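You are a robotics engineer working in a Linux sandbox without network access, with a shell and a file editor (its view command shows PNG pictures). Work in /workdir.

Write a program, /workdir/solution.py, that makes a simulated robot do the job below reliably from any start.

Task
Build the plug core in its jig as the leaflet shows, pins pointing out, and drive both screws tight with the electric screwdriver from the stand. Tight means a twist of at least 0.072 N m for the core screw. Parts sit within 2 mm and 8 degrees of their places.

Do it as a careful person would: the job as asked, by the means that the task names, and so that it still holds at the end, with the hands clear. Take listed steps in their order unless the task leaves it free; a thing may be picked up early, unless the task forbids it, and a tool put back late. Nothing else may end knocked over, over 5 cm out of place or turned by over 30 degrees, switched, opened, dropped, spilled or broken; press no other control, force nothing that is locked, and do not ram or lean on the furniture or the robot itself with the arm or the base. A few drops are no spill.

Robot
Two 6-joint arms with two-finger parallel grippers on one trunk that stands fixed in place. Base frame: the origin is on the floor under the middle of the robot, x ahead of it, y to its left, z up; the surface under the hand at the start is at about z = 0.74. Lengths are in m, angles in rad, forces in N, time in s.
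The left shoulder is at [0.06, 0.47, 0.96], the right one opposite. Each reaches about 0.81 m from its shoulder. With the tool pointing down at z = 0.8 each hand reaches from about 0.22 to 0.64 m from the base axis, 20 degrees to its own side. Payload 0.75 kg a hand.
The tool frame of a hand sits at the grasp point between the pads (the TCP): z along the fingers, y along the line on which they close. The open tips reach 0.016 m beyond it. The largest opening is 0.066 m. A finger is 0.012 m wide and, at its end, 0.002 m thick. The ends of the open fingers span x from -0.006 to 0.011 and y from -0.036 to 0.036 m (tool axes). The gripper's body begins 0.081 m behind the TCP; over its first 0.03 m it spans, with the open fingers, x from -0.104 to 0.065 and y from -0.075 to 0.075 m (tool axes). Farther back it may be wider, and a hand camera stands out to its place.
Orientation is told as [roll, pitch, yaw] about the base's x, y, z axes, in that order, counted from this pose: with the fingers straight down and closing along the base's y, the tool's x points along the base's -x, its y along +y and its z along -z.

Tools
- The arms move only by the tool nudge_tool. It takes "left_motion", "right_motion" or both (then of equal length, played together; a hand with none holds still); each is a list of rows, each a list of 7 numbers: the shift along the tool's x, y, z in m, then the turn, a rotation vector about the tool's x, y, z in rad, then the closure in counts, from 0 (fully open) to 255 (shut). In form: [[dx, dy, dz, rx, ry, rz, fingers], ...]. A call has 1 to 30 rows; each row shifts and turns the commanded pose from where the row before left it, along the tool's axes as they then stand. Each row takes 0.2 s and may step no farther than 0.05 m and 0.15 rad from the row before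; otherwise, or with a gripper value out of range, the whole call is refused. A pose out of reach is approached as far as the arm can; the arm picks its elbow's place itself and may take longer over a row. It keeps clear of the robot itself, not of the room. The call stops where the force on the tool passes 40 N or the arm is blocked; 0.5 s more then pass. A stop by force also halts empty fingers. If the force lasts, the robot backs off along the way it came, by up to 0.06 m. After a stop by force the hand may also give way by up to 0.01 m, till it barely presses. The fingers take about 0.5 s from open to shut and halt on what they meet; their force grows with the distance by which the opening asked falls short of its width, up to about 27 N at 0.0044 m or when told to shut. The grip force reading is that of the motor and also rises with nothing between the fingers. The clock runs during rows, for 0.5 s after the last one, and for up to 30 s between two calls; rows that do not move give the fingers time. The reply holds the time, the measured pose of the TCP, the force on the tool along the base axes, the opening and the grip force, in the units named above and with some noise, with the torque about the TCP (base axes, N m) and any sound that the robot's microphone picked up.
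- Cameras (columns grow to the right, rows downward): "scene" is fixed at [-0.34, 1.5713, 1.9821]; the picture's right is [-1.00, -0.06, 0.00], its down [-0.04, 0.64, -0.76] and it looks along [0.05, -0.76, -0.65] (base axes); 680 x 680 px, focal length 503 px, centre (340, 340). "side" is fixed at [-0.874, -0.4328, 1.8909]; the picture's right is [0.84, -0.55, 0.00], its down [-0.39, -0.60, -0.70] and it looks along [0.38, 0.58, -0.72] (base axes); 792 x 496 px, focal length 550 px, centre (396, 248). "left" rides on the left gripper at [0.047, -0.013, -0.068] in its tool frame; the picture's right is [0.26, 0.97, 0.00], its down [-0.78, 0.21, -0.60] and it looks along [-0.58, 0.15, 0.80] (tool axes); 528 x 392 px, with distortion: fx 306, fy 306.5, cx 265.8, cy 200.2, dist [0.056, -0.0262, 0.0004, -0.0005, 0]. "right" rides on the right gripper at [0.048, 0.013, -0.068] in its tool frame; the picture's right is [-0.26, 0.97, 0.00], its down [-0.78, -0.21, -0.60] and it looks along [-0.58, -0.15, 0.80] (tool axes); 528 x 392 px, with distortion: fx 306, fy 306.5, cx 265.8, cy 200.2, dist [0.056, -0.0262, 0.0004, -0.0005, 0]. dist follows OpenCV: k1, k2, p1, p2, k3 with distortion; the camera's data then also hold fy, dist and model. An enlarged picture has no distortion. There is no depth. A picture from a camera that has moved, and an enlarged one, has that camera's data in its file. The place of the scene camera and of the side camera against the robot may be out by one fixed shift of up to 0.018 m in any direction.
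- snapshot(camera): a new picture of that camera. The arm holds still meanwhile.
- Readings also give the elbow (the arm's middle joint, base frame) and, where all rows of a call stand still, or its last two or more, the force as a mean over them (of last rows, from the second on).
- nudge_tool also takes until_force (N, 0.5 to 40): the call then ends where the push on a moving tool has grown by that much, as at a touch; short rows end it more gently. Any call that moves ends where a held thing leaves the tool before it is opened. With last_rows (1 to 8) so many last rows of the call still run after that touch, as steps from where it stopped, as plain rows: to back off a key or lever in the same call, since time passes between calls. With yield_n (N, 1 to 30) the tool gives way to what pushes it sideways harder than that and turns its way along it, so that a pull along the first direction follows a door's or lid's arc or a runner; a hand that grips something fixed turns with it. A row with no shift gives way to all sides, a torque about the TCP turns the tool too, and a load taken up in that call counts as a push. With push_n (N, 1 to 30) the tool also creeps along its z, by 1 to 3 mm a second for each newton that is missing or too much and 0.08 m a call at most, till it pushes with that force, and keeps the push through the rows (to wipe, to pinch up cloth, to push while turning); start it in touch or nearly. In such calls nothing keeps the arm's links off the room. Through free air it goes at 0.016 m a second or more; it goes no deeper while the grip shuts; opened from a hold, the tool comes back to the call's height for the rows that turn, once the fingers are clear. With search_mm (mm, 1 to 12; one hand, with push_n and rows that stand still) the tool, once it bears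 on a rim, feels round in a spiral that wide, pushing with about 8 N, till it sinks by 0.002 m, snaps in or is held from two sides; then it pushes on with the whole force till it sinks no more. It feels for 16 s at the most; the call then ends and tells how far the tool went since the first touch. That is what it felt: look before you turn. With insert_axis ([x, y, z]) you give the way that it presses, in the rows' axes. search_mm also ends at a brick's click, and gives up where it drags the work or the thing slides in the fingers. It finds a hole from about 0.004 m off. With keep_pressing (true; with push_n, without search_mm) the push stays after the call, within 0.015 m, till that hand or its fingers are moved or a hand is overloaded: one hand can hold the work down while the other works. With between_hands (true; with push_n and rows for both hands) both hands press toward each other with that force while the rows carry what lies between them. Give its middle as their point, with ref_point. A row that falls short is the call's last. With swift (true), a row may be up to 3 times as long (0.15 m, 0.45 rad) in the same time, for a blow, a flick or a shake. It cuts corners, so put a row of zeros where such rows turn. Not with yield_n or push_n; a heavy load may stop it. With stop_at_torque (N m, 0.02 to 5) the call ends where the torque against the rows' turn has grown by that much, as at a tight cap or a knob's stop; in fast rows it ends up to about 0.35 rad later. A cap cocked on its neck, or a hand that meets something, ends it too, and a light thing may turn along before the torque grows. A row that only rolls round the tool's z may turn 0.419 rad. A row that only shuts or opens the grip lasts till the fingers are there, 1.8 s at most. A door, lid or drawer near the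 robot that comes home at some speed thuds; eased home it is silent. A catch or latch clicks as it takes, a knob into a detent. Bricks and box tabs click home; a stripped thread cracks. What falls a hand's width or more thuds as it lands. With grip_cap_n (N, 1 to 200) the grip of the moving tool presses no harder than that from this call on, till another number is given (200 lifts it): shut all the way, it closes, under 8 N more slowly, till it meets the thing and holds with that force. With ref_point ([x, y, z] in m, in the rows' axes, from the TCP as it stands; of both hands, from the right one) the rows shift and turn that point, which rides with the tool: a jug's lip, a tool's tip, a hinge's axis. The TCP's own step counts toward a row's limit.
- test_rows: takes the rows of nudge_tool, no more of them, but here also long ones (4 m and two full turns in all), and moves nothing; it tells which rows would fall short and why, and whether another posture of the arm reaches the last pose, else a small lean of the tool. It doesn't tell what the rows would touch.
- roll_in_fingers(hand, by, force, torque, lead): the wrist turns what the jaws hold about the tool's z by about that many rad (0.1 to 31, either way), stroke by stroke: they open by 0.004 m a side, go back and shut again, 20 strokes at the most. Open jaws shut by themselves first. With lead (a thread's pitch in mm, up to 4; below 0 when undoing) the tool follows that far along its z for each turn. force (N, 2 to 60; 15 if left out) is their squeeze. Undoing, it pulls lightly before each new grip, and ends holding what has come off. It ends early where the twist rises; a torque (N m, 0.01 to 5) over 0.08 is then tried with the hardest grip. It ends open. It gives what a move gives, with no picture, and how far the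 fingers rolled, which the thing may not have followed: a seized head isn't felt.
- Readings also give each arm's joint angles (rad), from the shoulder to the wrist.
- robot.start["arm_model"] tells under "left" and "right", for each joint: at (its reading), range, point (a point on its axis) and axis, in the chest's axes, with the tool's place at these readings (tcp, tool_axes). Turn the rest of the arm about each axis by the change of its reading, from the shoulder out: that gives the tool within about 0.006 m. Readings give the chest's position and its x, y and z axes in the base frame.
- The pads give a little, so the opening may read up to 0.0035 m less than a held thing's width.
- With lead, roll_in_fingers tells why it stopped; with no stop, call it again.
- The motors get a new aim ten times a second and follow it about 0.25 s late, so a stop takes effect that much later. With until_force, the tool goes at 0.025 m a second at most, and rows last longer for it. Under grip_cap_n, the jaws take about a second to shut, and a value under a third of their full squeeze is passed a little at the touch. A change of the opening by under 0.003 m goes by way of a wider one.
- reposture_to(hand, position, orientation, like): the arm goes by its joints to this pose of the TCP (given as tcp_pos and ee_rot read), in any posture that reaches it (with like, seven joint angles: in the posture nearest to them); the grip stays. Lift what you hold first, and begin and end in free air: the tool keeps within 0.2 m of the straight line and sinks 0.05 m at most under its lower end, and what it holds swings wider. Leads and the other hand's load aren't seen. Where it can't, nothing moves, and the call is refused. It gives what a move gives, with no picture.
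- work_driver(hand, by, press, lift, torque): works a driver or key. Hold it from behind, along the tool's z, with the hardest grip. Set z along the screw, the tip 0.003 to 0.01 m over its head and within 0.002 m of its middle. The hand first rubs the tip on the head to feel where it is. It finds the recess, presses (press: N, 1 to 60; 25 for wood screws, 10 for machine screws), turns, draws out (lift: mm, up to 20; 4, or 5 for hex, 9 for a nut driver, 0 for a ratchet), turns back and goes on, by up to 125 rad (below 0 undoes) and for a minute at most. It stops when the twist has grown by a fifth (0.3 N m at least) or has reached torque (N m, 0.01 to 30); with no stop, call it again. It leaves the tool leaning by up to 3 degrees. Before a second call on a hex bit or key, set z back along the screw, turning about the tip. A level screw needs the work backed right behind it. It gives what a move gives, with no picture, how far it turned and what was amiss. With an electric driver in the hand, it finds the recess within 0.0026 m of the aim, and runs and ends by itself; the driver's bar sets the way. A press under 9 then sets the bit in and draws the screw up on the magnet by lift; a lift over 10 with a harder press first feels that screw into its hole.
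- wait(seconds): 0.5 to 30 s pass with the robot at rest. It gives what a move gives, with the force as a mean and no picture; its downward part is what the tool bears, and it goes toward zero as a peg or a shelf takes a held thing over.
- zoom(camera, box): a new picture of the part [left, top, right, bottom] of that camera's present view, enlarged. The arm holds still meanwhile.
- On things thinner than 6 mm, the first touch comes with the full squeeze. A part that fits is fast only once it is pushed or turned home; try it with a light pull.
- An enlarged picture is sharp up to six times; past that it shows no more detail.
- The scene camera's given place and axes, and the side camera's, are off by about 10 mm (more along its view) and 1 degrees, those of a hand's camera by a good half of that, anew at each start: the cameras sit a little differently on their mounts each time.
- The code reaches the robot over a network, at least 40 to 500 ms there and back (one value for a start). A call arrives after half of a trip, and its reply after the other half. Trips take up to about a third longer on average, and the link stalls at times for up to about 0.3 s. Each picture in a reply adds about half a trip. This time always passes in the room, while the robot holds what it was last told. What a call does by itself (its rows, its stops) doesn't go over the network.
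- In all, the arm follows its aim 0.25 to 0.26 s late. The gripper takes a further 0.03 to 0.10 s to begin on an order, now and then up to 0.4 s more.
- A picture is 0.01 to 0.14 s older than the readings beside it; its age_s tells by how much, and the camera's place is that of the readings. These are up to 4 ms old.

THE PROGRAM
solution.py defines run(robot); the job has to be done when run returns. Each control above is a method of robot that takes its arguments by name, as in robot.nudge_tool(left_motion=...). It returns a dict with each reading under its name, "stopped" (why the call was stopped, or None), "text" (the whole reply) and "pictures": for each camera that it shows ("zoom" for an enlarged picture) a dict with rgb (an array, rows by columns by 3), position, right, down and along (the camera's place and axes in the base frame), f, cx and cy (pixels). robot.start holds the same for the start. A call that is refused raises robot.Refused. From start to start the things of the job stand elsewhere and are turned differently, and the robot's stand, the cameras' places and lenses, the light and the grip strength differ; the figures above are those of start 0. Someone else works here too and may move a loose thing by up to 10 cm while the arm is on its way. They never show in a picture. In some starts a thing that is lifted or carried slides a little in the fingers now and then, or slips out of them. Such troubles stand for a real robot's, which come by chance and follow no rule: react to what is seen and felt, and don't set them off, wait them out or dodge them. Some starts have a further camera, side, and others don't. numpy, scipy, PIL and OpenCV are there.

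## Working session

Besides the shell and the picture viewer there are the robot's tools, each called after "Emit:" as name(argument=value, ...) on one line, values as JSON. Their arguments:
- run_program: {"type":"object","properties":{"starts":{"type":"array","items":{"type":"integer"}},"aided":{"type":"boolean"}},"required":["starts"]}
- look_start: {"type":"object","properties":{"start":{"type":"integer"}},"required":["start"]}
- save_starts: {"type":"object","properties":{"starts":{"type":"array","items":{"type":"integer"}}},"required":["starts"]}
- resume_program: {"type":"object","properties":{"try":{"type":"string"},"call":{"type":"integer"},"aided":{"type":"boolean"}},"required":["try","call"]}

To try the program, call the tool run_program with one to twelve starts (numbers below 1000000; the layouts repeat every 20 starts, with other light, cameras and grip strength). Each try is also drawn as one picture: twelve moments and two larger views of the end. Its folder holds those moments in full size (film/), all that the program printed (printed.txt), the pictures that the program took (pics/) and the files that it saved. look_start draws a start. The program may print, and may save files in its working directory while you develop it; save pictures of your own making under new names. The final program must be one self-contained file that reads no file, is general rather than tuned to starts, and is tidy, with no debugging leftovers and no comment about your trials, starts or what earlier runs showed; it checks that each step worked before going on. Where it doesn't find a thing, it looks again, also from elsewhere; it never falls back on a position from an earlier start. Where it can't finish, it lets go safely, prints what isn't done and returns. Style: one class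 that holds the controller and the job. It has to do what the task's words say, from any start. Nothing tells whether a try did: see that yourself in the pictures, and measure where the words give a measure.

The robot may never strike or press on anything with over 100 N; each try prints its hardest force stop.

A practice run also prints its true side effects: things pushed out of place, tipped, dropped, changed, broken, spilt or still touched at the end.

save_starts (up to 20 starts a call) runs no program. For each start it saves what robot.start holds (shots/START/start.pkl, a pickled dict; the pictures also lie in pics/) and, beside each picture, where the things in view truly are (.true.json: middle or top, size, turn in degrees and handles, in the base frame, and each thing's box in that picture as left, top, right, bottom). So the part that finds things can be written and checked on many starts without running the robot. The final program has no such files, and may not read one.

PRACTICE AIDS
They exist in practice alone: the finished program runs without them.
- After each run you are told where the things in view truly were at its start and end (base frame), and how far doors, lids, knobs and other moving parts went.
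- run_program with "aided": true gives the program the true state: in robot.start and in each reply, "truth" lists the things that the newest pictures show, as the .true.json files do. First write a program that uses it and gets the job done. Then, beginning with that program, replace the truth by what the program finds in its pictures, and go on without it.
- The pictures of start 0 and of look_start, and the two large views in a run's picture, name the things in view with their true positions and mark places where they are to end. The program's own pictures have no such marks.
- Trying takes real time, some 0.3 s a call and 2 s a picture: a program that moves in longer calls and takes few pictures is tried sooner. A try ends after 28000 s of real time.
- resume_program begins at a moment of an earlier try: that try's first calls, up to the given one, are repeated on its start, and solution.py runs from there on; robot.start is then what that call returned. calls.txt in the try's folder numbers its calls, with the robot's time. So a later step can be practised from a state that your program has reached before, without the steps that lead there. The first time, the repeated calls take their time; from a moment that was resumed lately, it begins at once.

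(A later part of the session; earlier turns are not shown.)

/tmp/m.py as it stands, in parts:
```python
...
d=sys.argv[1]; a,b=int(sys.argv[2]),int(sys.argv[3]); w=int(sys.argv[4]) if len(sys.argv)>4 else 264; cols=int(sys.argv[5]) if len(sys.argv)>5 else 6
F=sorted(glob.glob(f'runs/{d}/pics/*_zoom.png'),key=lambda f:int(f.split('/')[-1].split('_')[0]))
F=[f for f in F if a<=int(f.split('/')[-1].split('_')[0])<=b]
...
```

Emit:
run_program(starts=[1021,1022,1025,1024,1030,1031,1034,1035,1037,1038,1039,1028])

```text
start 1021: the program ran to its end; ended at 1568 s after 1057 calls; force stops 0; side effects: none; picture: runs/068_start1021/film.png
truly, at the start (base frame, m): core shell middle [0.449, 0.352, 0.75], turned -117.0 degrees; core cover middle [0.398, 0.282, 0.752], turned -112.0 degrees; contact fork middle [0.392, 0.044, 0.752], turned -84.0 degrees; contact fork middle [0.397, -0.008, 0.752], turned -84.0 degrees; divider middle [0.403, -0.062, 0.752], turned -84.0 degrees; thermal cutout middle [0.576, 0.27, 0.748], turned -86.0 degrees; prong carrier middle [0.352, 0.001, 0.752], turned -84.0 degrees; core screw middle [0.357, -0.044, 0.755], turned -84.0 degrees; core screw middle [0.36, -0.076, 0.755], turned -84.0 degrees; electric cross screwdriver middle [0.589, -0.08, 0.899], turned -90.0 degrees; core parts holder middle [0.375, -0.01, 0.745], turned -84.0 degrees; way bar (green end pushed in: it drives in; red: o middle [0.584, -0.08, 0.848], slid to 0.005 (shut -0.005, open 0.005); electric cross screwdriver shaft middle [0.59, -0.08, 0.795], turned to 0.0 degrees (shut 0.0, open 360.0); shell tray middle [0.416, 0.326, 0.747], turned -112.0 degrees; core leaflet middle [0.72, 0.229, 0.873], turned -89.0 degrees
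truly, at the end (base frame, m): core shell middle [0.52, 0.135, 0.758], turned -89.0 degrees; core cover middle [0.52, 0.136, 0.768], turned -89.0 degrees; contact fork middle [0.527, 0.134, 0.764], turned -89.0 degrees; contact fork middle [0.513, 0.133, 0.764], turned -89.0 degrees; thermal cutout middle [0.52, 0.154, 0.764], turned -92.0 degrees; prong carrier middle [0.52, 0.104, 0.764], turned -90.0 degrees; core screw middle [0.536, 0.14, 0.769], turned 15.0 degrees; core screw middle [0.503, 0.139, 0.769], turned 103.0 degrees; cord inlet middle [0.425, 0.607, 0.755], turned -90.0 degrees; rocker switch middle [0.425, 0.665, 0.765], turned -90.0 degrees; safety shutter middle [0.49, 0.607, 0.75], turned -90.0 degrees; surge module middle [0.425, 0.723, 0.754], turned -90.0 degrees; safety shutter middle [0.49, 0.665, 0.75], turned -90.0 degrees; shell tray middle [0.416, 0.326, 0.747], turned -112.0 degrees; strip parts tray middle [0.495, 0.665, 0.747], turned -90.0 degrees; socket face middle [0.559, 0.607, 0.75], turned -90.0 degrees
truly, parts that move: way bar (green end pushed in: it drives in; red: o slides from -5 (shut) to 5 (open) mm: 5 at the start, 5 to 5 on the way, 5 at the end; electric cross screwdriver shaft turns from 0 (shut) to 360 (open) degrees: 0 at the start, -16174 to 0 on the way, -16173.9 at the end
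Mishap: stopped in row 20 (left hand): the held thing left the tool; the commanded pose is now the measured one
Mishap: the bit has not stayed firmly in the first screw
Mishap: the bit has not stayed firmly in the second screw
The plug core is built and both screws are tight.

start 1022: the program ran to its end; ended at 1167 s after 856 calls; force stops 0; side effects: none; picture: runs/068_start1022/film.png
truly, at the start (base frame, m): core shell middle [0.426, 0.254, 0.75], turned -149.0 degrees; core cover middle [0.46, 0.173, 0.752], turned -59.0 degrees; contact fork middle [0.4, -0.082, 0.752], turned -87.0 degrees; contact fork middle [0.403, -0.134, 0.752], turned -87.0 degrees; divider middle [0.407, -0.188, 0.752], turned -87.0 degrees; thermal cutout middle [0.468, -0.263, 0.748], turned 56.0 degrees; prong carrier middle [0.359, -0.124, 0.752], turned -87.0 degrees; core screw middle [0.362, -0.169, 0.755], turned -87.0 degrees; core screw middle [0.363, -0.201, 0.755], turned -87.0 degrees; electric cross screwdriver middle [0.589, -0.23, 0.899], turned -90.0 degrees; core parts holder middle [0.382, -0.135, 0.745], turned -87.0 degrees; way bar (green end pushed in: it drives in; red: o middle [0.584, -0.23, 0.848], slid to 0.005 (shut -0.005, open 0.005); electric cross screwdriver shaft middle [0.59, -0.23, 0.795], turned to 0.0 degrees (shut 0.0, open 360.0); shell tray middle [0.435, 0.214, 0.747], turned -59.0 degrees
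truly, at the end (base frame, m): core shell middle [0.52, -0.015, 0.758], turned -90.0 degrees; core cover middle [0.519, -0.014, 0.768], turned -91.0 degrees; contact fork middle [0.526, -0.017, 0.764], turned -90.0 degrees; contact fork middle [0.512, -0.017, 0.764], turned -90.0 degrees; prong carrier middle [0.519, -0.046, 0.764], turned -91.0 degrees; core screw middle [0.536, -0.01, 0.769], turned 49.0 degrees; core screw middle [0.503, -0.01, 0.769], turned -61.0 degrees; rocker switch middle [0.425, 0.515, 0.765], turned -90.0 degrees; surge module middle [0.425, 0.573, 0.754], turned -90.0 degrees; cord inlet middle [0.425, 0.457, 0.755], turned -90.0 degrees; safety shutter middle [0.49, 0.515, 0.75], turned -90.0 degrees; safety shutter middle [0.49, 0.573, 0.75], turned -90.0 degrees; safety shutter middle [0.49, 0.457, 0.75], turned -90.0 degrees; strip parts tray middle [0.495, 0.515, 0.747], turned -90.0 degrees; socket face middle [0.559, 0.515, 0.75], turned -90.0 degrees; socket face middle [0.559, 0.573, 0.75], turned -90.0 degrees
truly, parts that move: way bar (green end pushed in: it drives in; red: o slides from -5 (shut) to 5 (open) mm: 5 at the start, 5 to 5 on the way, 5 at the end; electric cross screwdriver shaft turns from 0 (shut) to 360 (open) degrees: 0 at the start, -9001.9 to 0 on the way, -9001.9 at the end
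The plug core is built and both screws are tight.

start 1025: the program ran to its end; ended at 968 s after 721 calls; force stops 0; side effects: none; picture: runs/068_start1025/film.png
truly, at the start (base frame, m): core shell middle [0.429, 0.208, 0.75], turned 178.0 degrees; core cover middle [0.388, 0.094, 0.752], turned -105.0 degrees; contact fork middle [0.42, -0.252, 0.752], turned -78.0 degrees; divider middle [0.431, -0.305, 0.752], turned -78.0 degrees; thermal cutout middle [0.503, -0.364, 0.748], turned -55.0 degrees; prong carrier middle [0.374, -0.249, 0.752], turned -78.0 degrees; electric cross screwdriver middle [0.539, -0.28, 0.899], turned -90.0 degrees; shell tray middle [0.401, 0.14, 0.747], turned -105.0 degrees; way bar (green end pushed in: it drives in; red: o middle [0.534, -0.28, 0.848], slid to 0.005 (shut -0.005, open 0.005); core parts holder middle [0.398, -0.257, 0.745], turned -78.0 degrees; core leaflet middle [0.703, 0.034, 0.873], turned -94.0 degrees
truly, at the end (base frame, m): core shell middle [0.47, -0.065, 0.758], turned -92.0 degrees; core cover middle [0.47, -0.064, 0.768], turned -91.0 degrees; contact fork middle [0.463, -0.066, 0.764], turned -92.0 degrees; divider middle [0.47, -0.066, 0.764], turned -91.0 degrees; prong carrier middle [0.47, -0.096, 0.764], turned -90.0 degrees; core screw middle [0.487, -0.061, 0.769], turned -86.0 degrees; core screw middle [0.454, -0.06, 0.769], turned 17.0 degrees; rocker switch middle [0.375, 0.465, 0.765], turned -90.0 degrees; surge module middle [0.375, 0.523, 0.754], turned -90.0 degrees; cord inlet middle [0.375, 0.407, 0.755], turned -90.0 degrees; safety shutter middle [0.44, 0.523, 0.75], turned -90.0 degrees; safety shutter middle [0.44, 0.465, 0.75], turned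 -90.0 degrees; strip parts tray middle [0.445, 0.465, 0.747], turned -90.0 degrees; safety shutter middle [0.44, 0.407, 0.75], turned -90.0 degrees; socket face middle [0.509, 0.523, 0.75], turned -90.0 degrees; socket face middle [0.509, 0.465, 0.75], turned -90.0 degrees
truly, parts that move: way bar (green end pushed in: it drives in; red: o slides from -5 (shut) to 5 (open) mm: 5 at the start, 5 to 5 on the way, 5 at the end; electric cross screwdriver shaft turns from 0 (shut) to 360 (open) degrees: 0 at the start, -8473.2 to 0 on the way, -8473.2 at the end
The plug core is built and both screws are tight.

start 1024: the program ran to its end; ended at 1184 s after 710 calls; force stops 0; side effects: none; picture: runs/068_start1024/film.png
truly, at the start (base frame, m): core shell middle [0.292, 0.093, 0.75], turned -93.0 degrees; core cover middle [0.286, -0.002, 0.752], turned -93.0 degrees; contact fork middle [0.401, -0.225, 0.752], turned -81.0 degrees; divider middle [0.41, -0.278, 0.752], turned -81.0 degrees; prong carrier middle [0.356, -0.219, 0.752], turned -81.0 degrees; shell tray middle [0.289, 0.046, 0.747], turned -93.0 degrees; electric cross screwdriver middle [0.489, -0.28, 0.899], turned -90.0 degrees; way bar (green end pushed in: it drives in; red: o middle [0.484, -0.28, 0.848], slid to 0.005 (shut -0.005, open 0.005); electric cross screwdriver shaft middle [0.49, -0.28, 0.795], turned to 0.0 degrees (shut 0.0, open 360.0); core parts holder middle [0.38, -0.228, 0.745], turned -81.0 degrees; core leaflet middle [0.65, 0.12, 0.873], turned -106.0 degrees
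truly, at the end (base frame, m): core shell middle [0.42, -0.065, 0.758], turned -91.0 degrees; core cover middle [0.42, -0.064, 0.768], turned -89.0 degrees; prong carrier middle [0.42, -0.096, 0.764], turned -90.0 degrees; core screw middle [0.437, -0.06, 0.769], turned 18.0 degrees; core screw middle [0.404, -0.06, 0.769], turned 17.0 degrees; rocker switch middle [0.325, 0.465, 0.765], turned -90.0 degrees; surge module middle [0.325, 0.523, 0.754], turned -90.0 degrees; safety shutter middle [0.39, 0.523, 0.75], turned -90.0 degrees; cord inlet middle [0.325, 0.408, 0.755], turned -90.0 degrees; safety shutter middle [0.39, 0.465, 0.75], turned -90.0 degrees; strip parts tray middle [0.395, 0.465, 0.747], turned -90.0 degrees; socket face middle [0.459, 0.523, 0.75], turned -90.0 degrees; safety shutter middle [0.39, 0.407, 0.75], turned -90.0 degrees; socket face middle [0.459, 0.465, 0.75], turned -90.0 degrees; electric cross screwdriver middle [0.49, -0.278, 0.899], turned -90.0 degrees; socket face middle [0.459, 0.407, 0.75], turned -90.0 degrees
truly, parts that move: way bar (green end pushed in: it drives in; red: o slides from -5 (shut) to 5 (open) mm: 5 at the start, 5 to 5 on the way, 5 at the end; electric cross screwdriver shaft turns from 0 (shut) to 360 (open) degrees: 0 at the start, -10543.2 to 0.4 on the way, -10542.4 at the end
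The plug core is built and both screws are tight.

start 1030: the program ran to its end; ended at 1859 s after 1082 calls; force stops 0; side effects: none; picture: runs/068_start1030/film.png
truly, at the start (base frame, m): core shell middle [0.486, 0.375, 0.75], turned -77.0 degrees; core cover middle [0.507, 0.282, 0.752], turned -77.0 degrees; contact fork middle [0.412, -0.066, 0.752], turned -116.0 degrees; contact fork middle [0.389, -0.113, 0.752], turned -116.0 degrees; divider middle [0.365, -0.161, 0.752], turned -116.0 degrees; thermal cutout middle [0.277, 0.138, 0.748], turned 86.0 degrees; prong carrier middle [0.355, -0.082, 0.752], turned -116.0 degrees; electric cross screwdriver middle [0.539, -0.13, 0.899], turned -90.0 degrees; way bar (green end pushed in: it drives in; red: o middle [0.534, -0.13, 0.848], slid to 0.005 (shut -0.005, open 0.005); core parts holder middle [0.369, -0.103, 0.745], turned -116.0 degrees; electric cross screwdriver shaft middle [0.54, -0.13, 0.795], turned to 0.0 degrees (shut 0.0, open 360.0); shell tray middle [0.496, 0.329, 0.747], turned -77.0 degrees
truly, at the end (base frame, m): core shell middle [0.47, 0.085, 0.758], turned -89.0 degrees; core cover middle [0.469, 0.086, 0.768], turned -87.0 degrees; contact fork middle [0.476, 0.084, 0.764], turned -89.0 degrees; contact fork middle [0.463, 0.083, 0.764], turned -89.0 degrees; divider middle [0.47, 0.084, 0.764], turned -89.0 degrees; thermal cutout middle [0.469, 0.103, 0.764], turned 90.0 degrees; prong carrier middle [0.47, 0.054, 0.764], turned -89.0 degrees; core screw middle [0.486, 0.09, 0.769], turned -15.0 degrees; core screw middle [0.453, 0.09, 0.769], turned -149.0 degrees; cord inlet middle [0.375, 0.557, 0.755], turned -90.0 degrees; rocker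 switch middle [0.375, 0.615, 0.765], turned -90.0 degrees; safety shutter middle [0.44, 0.557, 0.75], turned -90.0 degrees; surge module middle [0.375, 0.673, 0.754], turned -90.0 degrees; safety shutter middle [0.44, 0.615, 0.75], turned -90.0 degrees; strip parts tray middle [0.445, 0.615, 0.747], turned -90.0 degrees; socket face middle [0.509, 0.557, 0.75], turned -90.0 degrees
truly, parts that move: way bar (green end pushed in: it drives in; red: o slides from -5 (shut) to 5 (open) mm: 5 at the start, 5 to 5 on the way, 5 at the end; electric cross screwdriver shaft turns from 0 (shut) to 360 (open) degrees: 0 at the start, -9918.4 to 0 on the way, -9918.1 at the end
Mishap: stopped in row 8 (left hand): the held thing left the tool; the commanded pose is now the measured one
Mishap: the fingers missed the divider
Mishap: the fingers missed the divider
Mishap: the divider is not where it was
The plug core is built and both screws are tight.

start 1031: the program ran to its end; ended at 1113 s after 735 calls; force stops 0; side effects: none; picture: runs/068_start1031/film.png
truly, at the start (base frame, m): core shell middle [0.384, 0.267, 0.75], turned 154.0 degrees; core cover middle [0.315, 0.138, 0.752], turned -83.0 degrees; contact fork middle [0.388, -0.095, 0.752], turned -94.0 degrees; contact fork middle [0.384, -0.147, 0.752], turned -94.0 degrees; divider middle [0.38, -0.201, 0.752], turned -94.0 degrees; thermal cutout middle [0.235, -0.149, 0.748], turned -136.0 degrees; prong carrier middle [0.341, -0.131, 0.752], turned -94.0 degrees; core screw middle [0.338, -0.176, 0.755], turned -94.0 degrees; core screw middle [0.336, -0.208, 0.755], turned -94.0 degrees; electric cross screwdriver middle [0.489, -0.18, 0.899], turned -90.0 degrees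; way bar (green end pushed in: it drives in; red: o middle [0.484, -0.18, 0.848], slid to 0.005 (shut -0.005, open 0.005); shell tray middle [0.344, 0.204, 0.747], turned -119.0 degrees; electric cross screwdriver shaft middle [0.49, -0.18, 0.795], turned to 0.0 degrees (shut 0.0, open 360.0); core leaflet middle [0.636, 0.235, 0.873], turned -93.0 degrees; core parts holder middle [0.362, -0.146, 0.745], turned -94.0 degrees; safety shutter middle [0.39, 0.507, 0.75], turned -90.0 degrees
truly, at the end (base frame, m): core shell middle [0.42, 0.035, 0.758], turned -90.0 degrees; core cover middle [0.42, 0.036, 0.768], turned -91.0 degrees; contact fork middle [0.427, 0.033, 0.764], turned -89.0 degrees; contact fork middle [0.413, 0.033, 0.764], turned -89.0 degrees; divider middle [0.42, 0.034, 0.764], turned -90.0 degrees; thermal cutout middle [0.42, 0.053, 0.764], turned 88.0 degrees; prong carrier middle [0.42, 0.004, 0.764], turned -90.0 degrees; core screw middle [0.437, 0.04, 0.769], turned -69.0 degrees; core screw middle [0.404, 0.039, 0.769], turned 145.0 degrees; rocker switch middle [0.325, 0.565, 0.765], turned -90.0 degrees; cord inlet middle [0.325, 0.507, 0.755], turned -90.0 degrees; surge module middle [0.325, 0.623, 0.754], turned -90.0 degrees; safety shutter middle [0.39, 0.507, 0.75], turned -90.0 degrees; safety shutter middle [0.39, 0.565, 0.75], turned -90.0 degrees; strip parts tray middle [0.395, 0.565, 0.747], turned -90.0 degrees; safety shutter middle [0.39, 0.623, 0.75], turned -90.0 degrees
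truly, parts that move: way bar (green end pushed in: it drives in; red: o slides from -5 (shut) to 5 (open) mm: 5 at the start, 5 to 5 on the way, 5 at the end; electric cross screwdriver shaft turns from 0 (shut) to 360 (open) degrees: 0 at the start, -8876.2 to 0 on the way, -8876.2 at the end
The plug core is built and both screws are tight.

start 1034: the program ran to its end; ended at 1036 s after 720 calls; force stops 0; side effects: none; picture: runs/068_start1034/film.png
truly, at the start (base frame, m): core shell middle [0.344, 0.361, 0.75], turned -75.0 degrees; core cover middle [0.325, 0.275, 0.752], turned -72.0 degrees; contact fork middle [0.37, -0.048, 0.752], turned -120.0 degrees; contact fork middle [0.343, -0.093, 0.752], turned -120.0 degrees; divider middle [0.316, -0.139, 0.752], turned -120.0 degrees; thermal cutout middle [0.329, -0.25, 0.748], turned 20.0 degrees; prong carrier middle [0.312, -0.059, 0.752], turned -120.0 degrees; electric cross screwdriver middle [0.439, -0.13, 0.899], turned -90.0 degrees; way bar (green end pushed in: it drives in; red: o middle [0.434, -0.13, 0.848], slid to 0.005 (shut -0.005, open 0.005); electric cross screwdriver shaft middle [0.44, -0.13, 0.795], turned to 0.0 degrees (shut 0.0, open 360.0); core parts holder middle [0.324, -0.082, 0.745], turned -120.0 degrees; shell tray middle [0.345, 0.334, 0.747], turned -92.0 degrees; core leaflet middle [0.648, 0.238, 0.873], turned -77.0 degrees
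truly, at the end (base frame, m): core shell middle [0.37, 0.085, 0.758], turned -89.0 degrees; core cover middle [0.37, 0.086, 0.768], turned -87.0 degrees; contact fork middle [0.377, 0.084, 0.764], turned -88.0 degrees; contact fork middle [0.363, 0.083, 0.764], turned -89.0 degrees; prong carrier middle [0.37, 0.055, 0.764], turned -89.0 degrees; core screw middle [0.386, 0.09, 0.769], turned -165.0 degrees; core screw middle [0.353, 0.09, 0.769], turned -96.0 degrees; cord inlet middle [0.275, 0.557, 0.755], turned -90.0 degrees; rocker switch middle [0.275, 0.615, 0.765], turned -90.0 degrees; safety shutter middle [0.34, 0.557, 0.75], turned -90.0 degrees; safety shutter middle [0.34, 0.615, 0.75], turned -90.0 degrees; socket face middle [0.409, 0.557, 0.75], turned -90.0 degrees; strip parts tray middle [0.345, 0.615, 0.747], turned -90.0 degrees; socket face middle [0.409, 0.615, 0.75], turned -90.0 degrees; surge module middle [0.275, 0.673, 0.754], turned -90.0 degrees; safety shutter middle [0.34, 0.673, 0.75], turned -90.0 degrees
truly, parts that move: way bar (green end pushed in: it drives in; red: o slides from -5 (shut) to 5 (open) mm: 5 at the start, 5 to 5 on the way, 5 at the end; electric cross screwdriver shaft turns from 0 (shut) to 360 (open) degrees: 0 at the start, -8935.9 to 0 on the way, -8935.9 at the end
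Mishap: there is no room for that grip on the first screw
The plug core is built and both screws are tight.

start 1035: the program ran to its end; ended at 1014 s after 767 calls; force stops 0; side effects: none; picture: runs/068_start1035/film.png
truly, at the start (base frame, m): core shell middle [0.455, 0.241, 0.75], turned 68.0 degrees; core cover middle [0.426, 0.164, 0.752], turned -104.0 degrees; contact fork middle [0.358, -0.124, 0.752], turned -68.0 degrees; contact fork middle [0.378, -0.172, 0.752], turned -68.0 degrees; divider middle [0.398, -0.222, 0.752], turned -68.0 degrees; prong carrier middle [0.332, -0.176, 0.752], turned -68.0 degrees; core screw middle [0.349, -0.218, 0.755], turned -68.0 degrees; core screw middle [0.361, -0.248, 0.755], turned -68.0 degrees; electric cross screwdriver middle [0.539, -0.23, 0.899], turned -90.0 degrees; way bar (green end pushed in: it drives in; red: o middle [0.534, -0.23, 0.848], slid to 0.005 (shut -0.005, open 0.005); shell tray middle [0.438, 0.21, 0.747], turned -104.0 degrees; core parts holder middle [0.357, -0.18, 0.745], turned -68.0 degrees; core leaflet middle [0.747, 0.076, 0.873], turned -75.0 degrees
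truly, at the end (base frame, m): core shell middle [0.47, -0.015, 0.758], turned -89.0 degrees; core cover middle [0.469, -0.014, 0.768], turned -89.0 degrees; contact fork middle [0.477, -0.016, 0.764], turned 92.0 degrees; contact fork middle [0.463, -0.017, 0.764], turned 91.0 degrees; divider middle [0.47, -0.016, 0.764], turned -89.0 degrees; prong carrier middle [0.47, -0.046, 0.764], turned -89.0 degrees; core screw middle [0.486, -0.01, 0.769], turned -35.0 degrees; core screw middle [0.453, -0.01, 0.769], turned -11.0 degrees; rocker switch middle [0.375, 0.515, 0.765], turned -90.0 degrees; cord inlet middle [0.375, 0.457, 0.755], turned -90.0 degrees; safety shutter middle [0.44, 0.457, 0.75], turned -90.0 degrees; strip parts tray middle [0.445, 0.515, 0.747], turned -90.0 degrees; socket face middle [0.509, 0.515, 0.75], turned -90.0 degrees; socket face middle [0.509, 0.573, 0.75], turned -90.0 degrees; socket face middle [0.509, 0.457, 0.75], turned -90.0 degrees; electric cross screwdriver middle [0.54, -0.229, 0.899], turned -90.0 degrees
truly, parts that move: way bar (green end pushed in: it drives in; red: o slides from -5 (shut) to 5 (open) mm: 5 at the start, 5 to 5 on the way, 5 at the end; electric cross screwdriver shaft turns from 0 (shut) to 360 (open) degrees: 0 at the start, -8754.5 to 0 on the way, -8754.5 at the end
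The plug core is built and both screws are tight.

start 1037: the program ran to its end; ended at 983 s after 757 calls; force stops 0; side effects: none; picture: runs/068_start1037/film.png
truly, at the start (base frame, m): core shell middle [0.425, 0.157, 0.75], turned 122.0 degrees; core cover middle [0.375, 0.076, 0.752], turned -162.0 degrees; contact fork middle [0.334, -0.064, 0.752], turned -79.0 degrees; contact fork middle [0.343, -0.115, 0.752], turned -79.0 degrees; divider middle [0.354, -0.169, 0.752], turned -79.0 degrees; thermal cutout middle [0.428, -0.126, 0.748], turned 33.0 degrees; prong carrier middle [0.298, -0.111, 0.752], turned -79.0 degrees; core screw middle [0.306, -0.155, 0.755], turned -79.0 degrees; core screw middle [0.312, -0.187, 0.755], turned -79.0 degrees; electric cross screwdriver middle [0.539, -0.23, 0.899], turned -90.0 degrees; shell tray middle [0.39, 0.117, 0.747], turned -117.0 degrees; core parts holder middle [0.322, -0.12, 0.745], turned -79.0 degrees; way bar (green end pushed in: it drives in; red: o middle [0.534, -0.23, 0.848], slid to 0.005 (shut -0.005, open 0.005); electric cross screwdriver shaft middle [0.54, -0.23, 0.795], turned to 0.0 degrees (shut 0.0, open 360.0); core leaflet middle [0.743, 0.034, 0.873], turned -79.0 degrees
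truly, at the end (base frame, m): core shell middle [0.47, -0.015, 0.758], turned -89.0 degrees; core cover middle [0.47, -0.014, 0.768], turned -88.0 degrees; divider middle [0.47, -0.016, 0.764], turned 92.0 degrees; thermal cutout middle [0.469, 0.004, 0.764], turned -90.0 degrees; prong carrier middle [0.47, -0.046, 0.764], turned -90.0 degrees; core screw middle [0.486, -0.01, 0.769], turned -27.0 degrees; core screw middle [0.453, -0.01, 0.769], turned -11.0 degrees; rocker switch middle [0.375, 0.515, 0.765], turned -90.0 degrees; surge module middle [0.375, 0.573, 0.754], turned -90.0 degrees; cord inlet middle [0.375, 0.457, 0.755], turned -90.0 degrees; safety shutter middle [0.44, 0.515, 0.75], turned -90.0 degrees; safety shutter middle [0.44, 0.573, 0.75], turned -90.0 degrees; safety shutter middle [0.44, 0.457, 0.75], turned -90.0 degrees; strip parts tray middle [0.445, 0.515, 0.747], turned -90.0 degrees; socket face middle [0.509, 0.515, 0.75], turned -90.0 degrees; socket face middle [0.509, 0.573, 0.75], turned -90.0 degrees
truly, parts that move: way bar (green end pushed in: it drives in; red: o slides from -5 (shut) to 5 (open) mm: 5 at the start, 5 to 5 on the way, 5 at the end; electric cross screwdriver shaft turns from 0 (shut) to 360 (open) degrees: 0 at the start, -9213.5 to 0.2 on the way, -9213.3 at the end
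The plug core is built and both screws are tight.

start 1038: the program ran to its end; ended at 1056 s after 758 calls; force stops 0; side effects: none; picture: runs/068_start1038/film.png
truly, at the start (base frame, m): core shell middle [0.494, 0.279, 0.75], turned -124.0 degrees; core cover middle [0.43, 0.182, 0.752], turned -57.0 degrees; contact fork middle [0.35, -0.167, 0.752], turned -69.0 degrees; contact fork middle [0.369, -0.215, 0.752], turned -69.0 degrees; divider middle [0.388, -0.266, 0.752], turned -69.0 degrees; thermal cutout middle [0.383, 0.053, 0.748], turned 19.0 degrees; prong carrier middle [0.323, -0.219, 0.752], turned -69.0 degrees; electric cross screwdriver middle [0.539, -0.23, 0.899], turned -90.0 degrees; way bar (green end pushed in: it drives in; red: o middle [0.534, -0.23, 0.848], slid to 0.005 (shut -0.005, open 0.005); shell tray middle [0.467, 0.241, 0.747], turned -124.0 degrees; core parts holder middle [0.348, -0.223, 0.745], turned -69.0 degrees
truly, at the end (base frame, m): core shell middle [0.47, -0.015, 0.758], turned -89.0 degrees; core cover middle [0.469, -0.014, 0.768], turned -88.0 degrees; contact fork middle [0.476, -0.016, 0.764], turned 92.0 degrees; contact fork middle [0.463, -0.017, 0.764], turned 91.0 degrees; divider middle [0.469, -0.016, 0.764], turned -89.0 degrees; thermal cutout middle [0.469, 0.004, 0.764], turned -89.0 degrees; prong carrier middle [0.471, -0.046, 0.764], turned -89.0 degrees; core screw middle [0.486, -0.01, 0.769], turned 175.0 degrees; core screw middle [0.453, -0.01, 0.769], turned -34.0 degrees; rocker switch middle [0.375, 0.515, 0.765], turned -90.0 degrees; surge module middle [0.375, 0.573, 0.754], turned -90.0 degrees; cord inlet middle [0.375, 0.457, 0.755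], turned -90.0 degrees; safety shutter middle [0.44, 0.515, 0.75], turned -90.0 degrees; safety shutter middle [0.44, 0.573, 0.75], turned -90.0 degrees; safety shutter middle [0.44, 0.457, 0.75], turned -90.0 degrees; strip parts tray middle [0.445, 0.515, 0.747], turned -90.0 degrees
truly, parts that move: way bar (green end pushed in: it drives in; red: o slides from -5 (shut) to 5 (open) mm: 5 at the start, 5 to 5 on the way, 5 at the end; electric cross screwdriver shaft turns from 0 (shut) to 360 (open) degrees: 0 at the start, -8967.9 to 0.1 on the way, -8967.9 at the end
The plug core is built and both screws are tight.

start 1039: the program ran to its end; ended at 1204 s after 883 calls; force stops 0; side effects: none; picture: runs/068_start1039/film.png
truly, at the start (base frame, m): core shell middle [0.464, 0.205, 0.75], turned -167.0 degrees; core cover middle [0.417, 0.104, 0.752], turned -157.0 degrees; contact fork middle [0.387, -0.198, 0.752], turned -59.0 degrees; contact fork middle [0.413, -0.243, 0.752], turned -59.0 degrees; divider middle [0.441, -0.289, 0.752], turned -59.0 degrees; thermal cutout middle [0.56, 0.048, 0.748], turned -90.0 degrees; prong carrier middle [0.369, -0.254, 0.752], turned -59.0 degrees; core screw middle [0.392, -0.293, 0.755], turned -59.0 degrees; core screw middle [0.408, -0.32, 0.755], turned -59.0 degrees; electric cross screwdriver middle [0.589, -0.28, 0.899], turned -90.0 degrees; core parts holder middle [0.394, -0.254, 0.745], turned -59.0 degrees; way bar (green end pushed in: it drives in; red: o middle [0.584, -0.28, 0.848], slid to 0.005 (shut -0.005, open 0.005); electric cross screwdriver shaft middle [0.59, -0.28, 0.795], turned to 0.0 degrees (shut 0.0, open 360.0); shell tray middle [0.449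, 0.174, 0.747], turned -109.0 degrees
truly, at the end (base frame, m): core shell middle [0.52, -0.065, 0.758], turned -90.0 degrees; core cover middle [0.519, -0.064, 0.768], turned -89.0 degrees; contact fork middle [0.526, -0.066, 0.764], turned 92.0 degrees; contact fork middle [0.512, -0.067, 0.764], turned 90.0 degrees; thermal cutout middle [0.519, -0.047, 0.764], turned -91.0 degrees; prong carrier middle [0.52, -0.096, 0.764], turned -91.0 degrees; core screw middle [0.536, -0.06, 0.769], turned 113.0 degrees; core screw middle [0.503, -0.06, 0.769], turned 88.0 degrees; rocker switch middle [0.425, 0.465, 0.765], turned -90.0 degrees; surge module middle [0.425, 0.523, 0.754], turned -90.0 degrees; cord inlet middle [0.425, 0.407, 0.755], turned -90.0 degrees; safety shutter middle [0.49, 0.523, 0.75], turned -90.0 degrees; safety shutter middle [0.49, 0.465, 0.75], turned -90.0 degrees; strip parts tray middle [0.495, 0.465, 0.747], turned -90.0 degrees; safety shutter middle [0.49, 0.407, 0.75], turned -90.0 degrees; socket face middle [0.559, 0.523, 0.75], turned -90.0 degrees
truly, parts that move: way bar (green end pushed in: it drives in; red: o slides from -5 (shut) to 5 (open) mm: 5 at the start, 5 to 5 on the way, 5 at the end; electric cross screwdriver shaft turns from 0 (shut) to 360 (open) degrees: 0 at the start, -8831.6 to 0 on the way, -8831.6 at the end
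The plug core is built and both screws are tight.

start 1028: the program ran to its end; ended at 1288 s after 770 calls; force stops 0; side effects: none; picture: runs/068_start1028/film.png
truly, at the start (base frame, m): core shell middle [0.321, 0.252, 0.75], turned -25.0 degrees; core cover middle [0.329, 0.143, 0.752], turned -45.0 degrees; contact fork middle [0.311, -0.115, 0.752], turned -98.0 degrees; contact fork middle [0.304, -0.166, 0.752], turned -98.0 degrees; divider middle [0.297, -0.22, 0.752], turned -98.0 degrees; thermal cutout middle [0.366, -0.299, 0.748], turned -48.0 degrees; prong carrier middle [0.263, -0.147, 0.752], turned -98.0 degrees; electric cross screwdriver middle [0.489, -0.18, 0.899], turned -90.0 degrees; way bar (green end pushed in: it drives in; red: o middle [0.484, -0.18, 0.848], slid to 0.005 (shut -0.005, open 0.005); core parts holder middle [0.283, -0.163, 0.745], turned -98.0 degrees; shell tray middle [0.324, 0.188, 0.747], turned -101.0 degrees; core leaflet middle [0.662, 0.143, 0.873], turned -109.0 degrees
truly, at the end (base frame, m): core shell middle [0.42, 0.035, 0.758], turned -92.0 degrees; core cover middle [0.42, 0.036, 0.768], turned -91.0 degrees; contact fork middle [0.427, 0.033, 0.764], turned -91.0 degrees; contact fork middle [0.413, 0.034, 0.764], turned -92.0 degrees; divider middle [0.42, 0.034, 0.764], turned 89.0 degrees; thermal cutout middle [0.421, 0.054, 0.764], turned -92.0 degrees; prong carrier middle [0.419, 0.005, 0.764], turned -94.0 degrees; core screw middle [0.437, 0.039, 0.769], turned -101.0 degrees; core screw middle [0.404, 0.04, 0.769], turned -108.0 degrees; rocker switch middle [0.325, 0.565, 0.765], turned -90.0 degrees; cord inlet middle [0.325, 0.507, 0.755], turned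 -90.0 degrees; surge module middle [0.325, 0.623, 0.754], turned -90.0 degrees; safety shutter middle [0.39, 0.507, 0.75], turned -90.0 degrees; safety shutter middle [0.39, 0.565, 0.75], turned -90.0 degrees; strip parts tray middle [0.395, 0.565, 0.747], turned -90.0 degrees; socket face middle [0.459, 0.507, 0.75], turned -90.0 degrees
truly, parts that move: way bar (green end pushed in: it drives in; red: o slides from -5 (shut) to 5 (open) mm: 5 at the start, 5 to 5 on the way, 5 at the end; electric cross screwdriver shaft turns from 0 (shut) to 360 (open) degrees: 0 at the start, -10437 to 0 on the way, -10436.7 at the end
The plug core is built and both screws are tight.
```

View /workdir/runs/068_start1021/film.png

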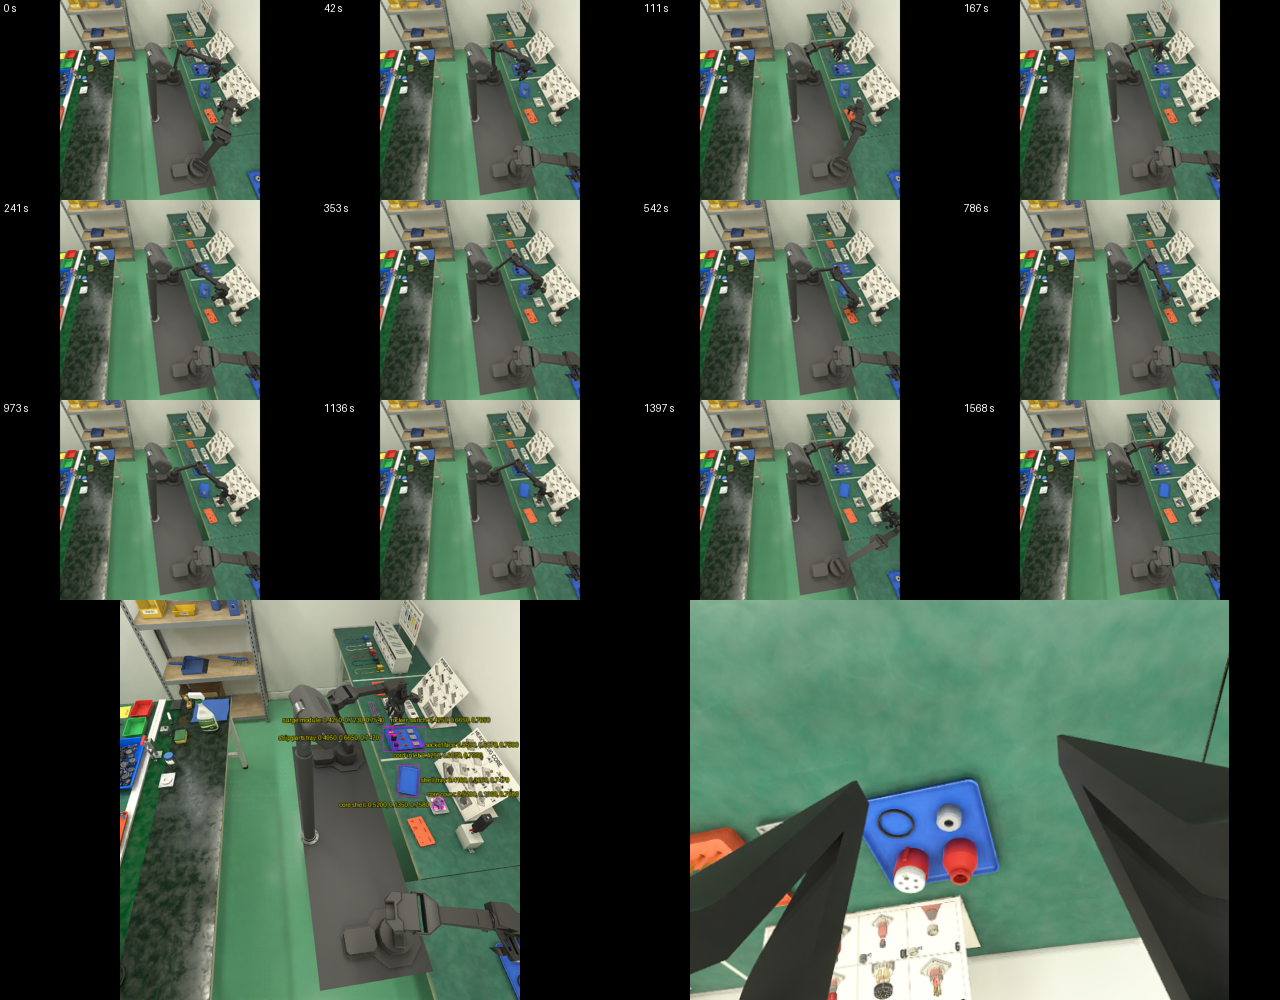

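```bash
cd /workdir; sed -n '1,/def persist/p' src/g_drive.py; for d in runs/068_*; do echo $d $(grep -B1 work_driver $d/calls.txt | awk '/work_driver/{printf "%d:%.1fs ", $1, $2-t} {t=$2}'); done
```

```text
    # ------------------------------------------------------------ the screwdriver

    def head_of(self, name):
        return apply(self.pose_of(name), SCREW_LENGTH * MM * UP)

    def driver_is_away(self):
        return self.base.get("driver") == "stand" and abs(yaw_of(self.socket["driver"])) < 20 * DEG

    def look_into_stand(self):
        """Looks whether the lost driver has dropped back into its stand."""
        self.note_seated("driver", "stand", DRIVER_SOCKET)
        for hand, pose in self.views_of(self.middle_of("driver"), 0.22, (-45, -30, -15))[:2]:
            self.travel(hand, pose)
            if self.look_at(hand, "driver", 0.15).get("driver", 0) > 0.7:
                return
        del self.base["driver"]

    def take_driver(self):
        """Takes the driver from the side, so that the camera looks down its shaft; returns the hand that has it."""
        if self.base.get("driver") in HANDS:
            return self.base["driver"]
        if "driver" not in self.base and "stand" in self.base:
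            self.look_into_stand()
        self.locate("driver")
        hand, grip, width, skew = self.plan_grip("driver")
        if self.socket["driver"] is None:
            self.pick("driver", hand, grip, width, skew)
            if grip[2, 0] < 0.88:
                self.put_down("driver", hand)
                raise InterruptedError("the driver had to be moved before it can be taken properly")
            return hand
        self.set_fingers(hand, OPEN)
        self.travel(hand, self.pose_of("driver") @ grip @ at(0, 0, -50))
        for tolerance in (2 * MM, 1 * MM):
            seen = self.look_at(hand, "stand", 0.11)
            if "driver" not in seen:
                if self.setbacks % 4 == 3:
                    self.forget("driver" if seen else "stand")
                raise InterruptedError("the driver cannot be made out in its stand")
            self.approach(hand, self.pose_of("driver") @ grip, tolerance=tolerance, tries=4, stride=15 * MM)
        self.pinch(hand, "driver", grip, width)
        self.approach(hand, raised(self.tool(hand), 0.08), self.bit(), 3 * MM, 2)
        return hand

    def bit(self):
        return self.local["driver"][:3, 3]

    def see_bit(self, target):
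        """Measures how the driver sits in the fingers and where the target is under its bit."""
        if not self.sees_held("driver", target, apply(self.pose_of("driver"), 0.06 * UP), 0.05):
            raise InterruptedError(f"the driver cannot be made out over the {target}")

    def bit_sight(self):
        """The line from the bit to the camera, per unit of height; pictures tell little of places along it."""
        sight = self.camera(self.base["driver"])[:3, 3] - self.pose_of("driver")[:3, 3]
        return sight / sight[2]

    def over_screw(self, name, attitude, offset):
        """The tool's pose that has the bit at an offset (mm) from the top of the screw's head."""
        return frame(attitude[:3, :3], self.head_of(name) + offset * MM) @ inverse(self.local["driver"])

    def off_screw(self, name):
        return (self.pose_of("driver")[:3, 3] - self.head_of(name)) / MM

    def sees_bit_in(self, name):
        """Whether the bit, which bears on something and so is about as high as the head, is in its recess."""
        self.see_bit("cover")
        too_high = (self.off_screw(name)[2] + RECESS_DEPTH) * MM
        self.estimate[self.slots[self.base["driver"]][14:]] -= too_high * self.bit_sight()
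        return length(self.off_screw(name)[:2]) < 2.2

    def set_bit(self, name, hand, attitude):
        """Brings the bit down on the screw's head along the line of sight, and stirs till it drops into the recess."""
        def on_sight(level):
            return self.over_screw(name, attitude, level * self.bit_sight())

        self.travel(hand, self.over_screw(name, attitude, 20 * UP))
        for _ in range(3):
            for level, tolerance in ((8, 1.7 * MM), (4, 0.7 * MM)):
                self.see_bit("cover")
                self.approach(hand, on_sight(level), self.bit(), tolerance)
            while level > -9 and self.force(hand)[2] < TOUCH:
                level -= 1.5
                self.lower(hand, on_sight(level), self.bit())
            self.load[hand] = -2.5
            self.stir(hand, [raised(on_sight(self.off_screw(name)[2]), -3 * MM)] * 8, [MM] * 7 + [0], self.bit())
            if self.sees_bit_in(name):
                return
            self.draw_out(hand, self.bit())
        raise InterruptedError(f"the bit does not find the head of the {name}")

    def run_down(self, name, hand, attitude):
        """Presses, which starts the motor, for twice the time that the screw needs to run down and come tight."""
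        self.note_seated(name, "cover", SEATS[name][1] @ at(0, 0, -SCREW_TRAVEL))
        joints, force, firm = self.joints_for(hand, self.over_screw(name, attitude, -5 * UP)), DRIVING_PRESS, 0
        self.press(hand, joints, force / 4)
        self.press(hand, joints, force, 8)
        for _ in range(9):
            was_firm = self.force(hand)[2] > DRIVING_PRESS - 3
            force += np.clip(DRIVING_PRESS - self.force(hand)[2], -2, 3)
            self.press(hand, joints, force, 6)
            firm += was_firm and self.force(hand)[2] > DRIVING_PRESS - 2
            if firm == 4 or self.off_screw(name)[2] < -13 or force > 1.7 * DRIVING_PRESS:
                break
        for force in (5, 1):
            self.press(hand, self.joints[hand], force)
        if firm < 4 or not self.sees_bit_in(name):
            raise InterruptedError(f"the bit has not stayed firmly in the {name}")

    def drive(self, name):
        """Drives one screw; after a mishap it begins with a look at the core and a fresh grip on the driver."""
        if self.setbacks:
            self.return_driver()
            self.settle_core()
        hand, attitudes = self.take_driver(), self.goals_of("driver")
        choice = self.easiest("driver", attitudes, self.variety(len(attitudes)))
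        if choice is None:
            raise InterruptedError("the driver does not get to the screws the way it is held")
        self.set_bit(name, hand, attitudes[choice])
        self.run_down(name, hand, attitudes[choice])
        self.draw_out(hand, self.bit())

    def stand_driver(self, hand):
        """Lets the held driver down into its stand, turned as nearly as it was as the hand can."""
        def goal(level):
            return self.over_stand(level)[choice] @ inverse(self.local["driver"])

        choice = self.easiest("driver", self.over_stand(0), abs(DRIVER_TURNS) / 3)
        if choice is None:
            self.put_down("driver", hand)
            raise InterruptedError("the driver does not get to its stand the way it is held")
        self.travel(hand, goal(20))
        for level in (8, 4):
            self.see_bit("stand")
            self.approach(hand, goal(level), self.bit(), level * 0.25 * MM, 4)
        self.lower(hand, goal(-12), self.bit(), 4 * MM, 2.5 * TOUCH)
        if length(gap_between(self.tool(hand), goal(-14), self.bit())[:3]) > 7.5 * MM:
            raise InterruptedError("the bit missed the hole of the stand")
        self.approach(hand, goal(-60), self.bit(), 3 * MM, 1)
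        self.approach(hand, goal(-64.5), tolerance=1 * MM, tries=3, stride=2.5 * MM)
        for opening in (self.opening(hand) + 3, OPEN):
            self.set_fingers(hand, opening)
        self.note_seated("driver", "stand", DRIVER_SOCKET @ frame(about_z(DRIVER_TURNS[choice] * DEG)))
        self.approach(hand, self.tool(hand) @ at(0, 0, -55), tolerance=5 * MM, tries=1, stride=15 * MM)
        seen = self.look_at(hand, "stand", 0.11)
        if seen and "driver" not in seen:
            self.forget("driver")
            raise InterruptedError("the driver does not stand in its stand")

    def return_driver(self):
        for _ in range(4):
            if not self.driver_is_away():
                self.stand_driver(self.take_driver())

    def settle_core(self):
        """Sees to it that the closed core still lies in its jig."""
        if "cover" in self.base and not self.is_seen_seated("cover"):
            self.forget("shell")
            self.last_seen["core"], self.large_parts = self.last_seen["shell"], ("core",)
        if "core" in self.large_parts:
            self.persist(self.fit, "core")
            self.forget("core")
            self.large_parts = ("shell", "cover")
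            for name in STEPS:
                self.note_seated(name, SEATS[name][0], self.socket[name])

    # ------------------------------------------------------------ the job as a whole

    def get_clear(self):
        """After a mishap: lifts the hands off the work and notes what they have lost."""
        for hand in set(HANDS) - self.parked:
            held = next((name for name, base in self.base.items() if base == hand), None)
            self.relax(hand)
            if apply(self.tool(hand), TIP)[2] < TABLE + (0.22 if held == "driver" else 0.06):
                self.draw_out(hand, self.bit() if held == "driver" else TIP)
            if held:
                self.set_fingers(hand, 0)
            if held and self.opening(hand) < 1:
                self.forget(held)
            if held not in self.base:
                self.set_fingers(hand, OPEN)
            elif held != "driver" and self.setbacks % 3 == 0:
                self.put_down(held, hand)

    def persist(self, step, *arguments):
runs/068_start1021
runs/068_start1022
runs/068_start1024
runs/068_start1025
runs/068_start1028
runs/068_start1030
runs/068_start1031
runs/068_start1034
runs/068_start1035
runs/068_start1037
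runs/068_start1038
runs/068_start1039
```

```bash
cd /workdir; cat /tmp/m.py; ls runs/068_start1021/pics/*.png | tail -50 | sed 's/.*\///; s/_zoom.png//' | tr '\n' ' '; grep -n "def press" -A14 src/e_job.py; grep -n "DRIVING_PRESS.*=" src/*.py | head -2
```

```text
import sys,cv2,glob,numpy as np
d=sys.argv[1]; a,b=int(sys.argv[2]),int(sys.argv[3]); w=int(sys.argv[4]) if len(sys.argv)>4 else 264; cols=int(sys.argv[5]) if len(sys.argv)>5 else 6
F=sorted(glob.glob(f'runs/{d}/pics/*_zoom.png'),key=lambda f:int(f.split('/')[-1].split('_')[0]))
F=[f for f in F if a<=int(f.split('/')[-1].split('_')[0])<=b]
T=[]
for f in F:
    im=cv2.resize(cv2.imread(f),(w,w*392//528),interpolation=cv2.INTER_AREA); cv2.putText(im,f.split('/')[-1][:-9],(4,14),0,.5,(0,255,255)); T.append(im)
while len(T)%cols: T.append(T[0]*0)
cv2.imwrite('v/m.png',np.vstack([np.hstack(T[i:i+cols]) for i in range(0,len(T),cols)]))
620 621 622 623 624 625 626 628 629 632 636 651 654 674 677 681 703 705 708 732 735 738 743 763 765 768 792 795 800 808 824 828 840 849 856 859 886 891 896 902 917 925 934 943 948 951 965 974 982 985 256:    def press(self, hand, joints, force, rows=1):
257-        """Holds the joints at those angles while the hand presses straight down with a force."""
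258-        self.lean[hand], self.load[hand] = np.zeros(6), -force
259-        self.send(hand, [self.aim_for(hand, joints)] * rows)
260-
261-    def relax(self, hand):
262-        """Takes the push off the joints, so that the arm stays put when the fingers open or shut."""
263-        self.press(hand, self.joints[hand], 0.0)
264-
265-    def joints_toward(self, hand, goal, point):
266-        """Joints that put the point at its goal, sparing the sticky big joints where the wrist can do it."""
267-        gap = gap_between(self.tool(hand), goal, point)
268-        if length(gap[:3]) > 4 * MM or length(gap[3:]) > 3 * DEG:
269-            return self.joints_for(hand, goal)
270-        weights = 1 / spread(0.2, 0.2, 0.4, 0.6, 0.6, 0.6)
src/e_job.py:25:DRIVER_WEIGHT, DRIVING_PRESS = 2.5, 16.0
```

```bash
cd /workdir; python /tmp/m.py 068_start1021 670 990 264 7; awk '$1>660 && $1<960 {d=$2-t; if ($4=="zoom") printf "\n%d Z: ", $1; else printf "%.1f ", d} {t=$2}' runs/068_start1021/calls.txt
```

```text
0.8 0.9 0.8 0.8 0.8 0.8 2.0 0.9 0.8 0.8 0.9 0.8 0.8 1.1 0.8 0.8 1.0 0.9 1.4 
680 Z: 7.8 1.6 
683 Z: 2.4 3.3 
686 Z: 1.0 0.8 0.8 0.8 
691 Z: 1.0 0.8 0.8 0.8 1.1 0.8 0.9 0.8 0.8 0.8 0.8 0.8 0.9 1.0 0.8 0.8 0.8 0.9 2.9 
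711 Z: 4.4 
713 Z: 1.6 0.8 
716 Z: 1.8 0.9 0.9 0.8 0.8 0.9 2.0 2.0 2.0 0.9 0.8 0.8 0.8 0.9 0.8 0.8 1.1 0.8 0.8 0.8 0.9 1.2 
739 Z: 2.9 3.5 
742 Z: 2.5 6.3 6.9 1.8 
747 Z: 1.0 0.8 0.8 0.8 0.8 0.8 0.9 
755 Z: 0.9 0.8 1.6 0.8 0.9 0.8 0.8 0.9 0.8 0.8 0.8 0.8 0.8 4.4 
770 Z: 2.0 0.9 0.9 
774 Z: 2.0 0.9 0.8 0.8 1.0 0.8 0.8 0.8 0.9 0.8 2.2 
786 Z: 1.9 2.3 1.8 1.8 1.8 1.8 1.2 0.9 
795 Z: 1.8 0.8 2.8 0.9 0.8 4.3 
802 Z: 1.0 0.8 
805 Z: 1.0 0.8 0.8 0.8 0.8 0.8 0.9 0.8 0.8 1.0 0.8 0.8 0.8 0.8 0.8 0.9 0.8 0.8 0.8 1.3 1.1 0.8 0.8 0.8 0.8 
831 Z: 6.9 1.6 6.7 1.0 
836 Z: 2.7 6.7 6.7 2.0 
841 Z: 1.0 0.8 0.8 0.8 0.8 
847 Z: 1.0 1.5 0.8 0.9 0.8 0.8 0.8 0.8 0.8 0.8 0.9 0.8 0.8 4.1 
862 Z: 1.9 0.8 0.8 0.9 0.9 0.8 
869 Z: 1.7 0.8 0.8 0.9 0.8 0.8 0.8 2.2 
878 Z: 1.9 2.2 1.8 1.8 1.8 1.9 0.8 0.9 
887 Z: 1.8 2.9 0.8 2.3 
892 Z: 1.9 0.8 
895 Z: 1.9 0.9 0.8 0.8 0.9 0.8 0.8 0.8 1.0 0.8 0.8 0.8 2.2 
909 Z: 2.1 2.2 1.8 1.8 1.8 1.9 0.8 1.0 
918 Z: 1.9 0.8 2.8 0.8 0.8 3.6 
925 Z: 0.9 0.8 
928 Z: 1.0 0.8 0.8 0.8 0.9 0.8 0.8 0.8 0.8 0.8 0.9 0.8 1.3 1.0 0.8 0.8 0.8 0.8 
947 Z: 6.9 1.6 6.7 0.8 
952 Z: 2.5 6.7 0.8 6.7 2.0 
958 Z: 1.1 
```

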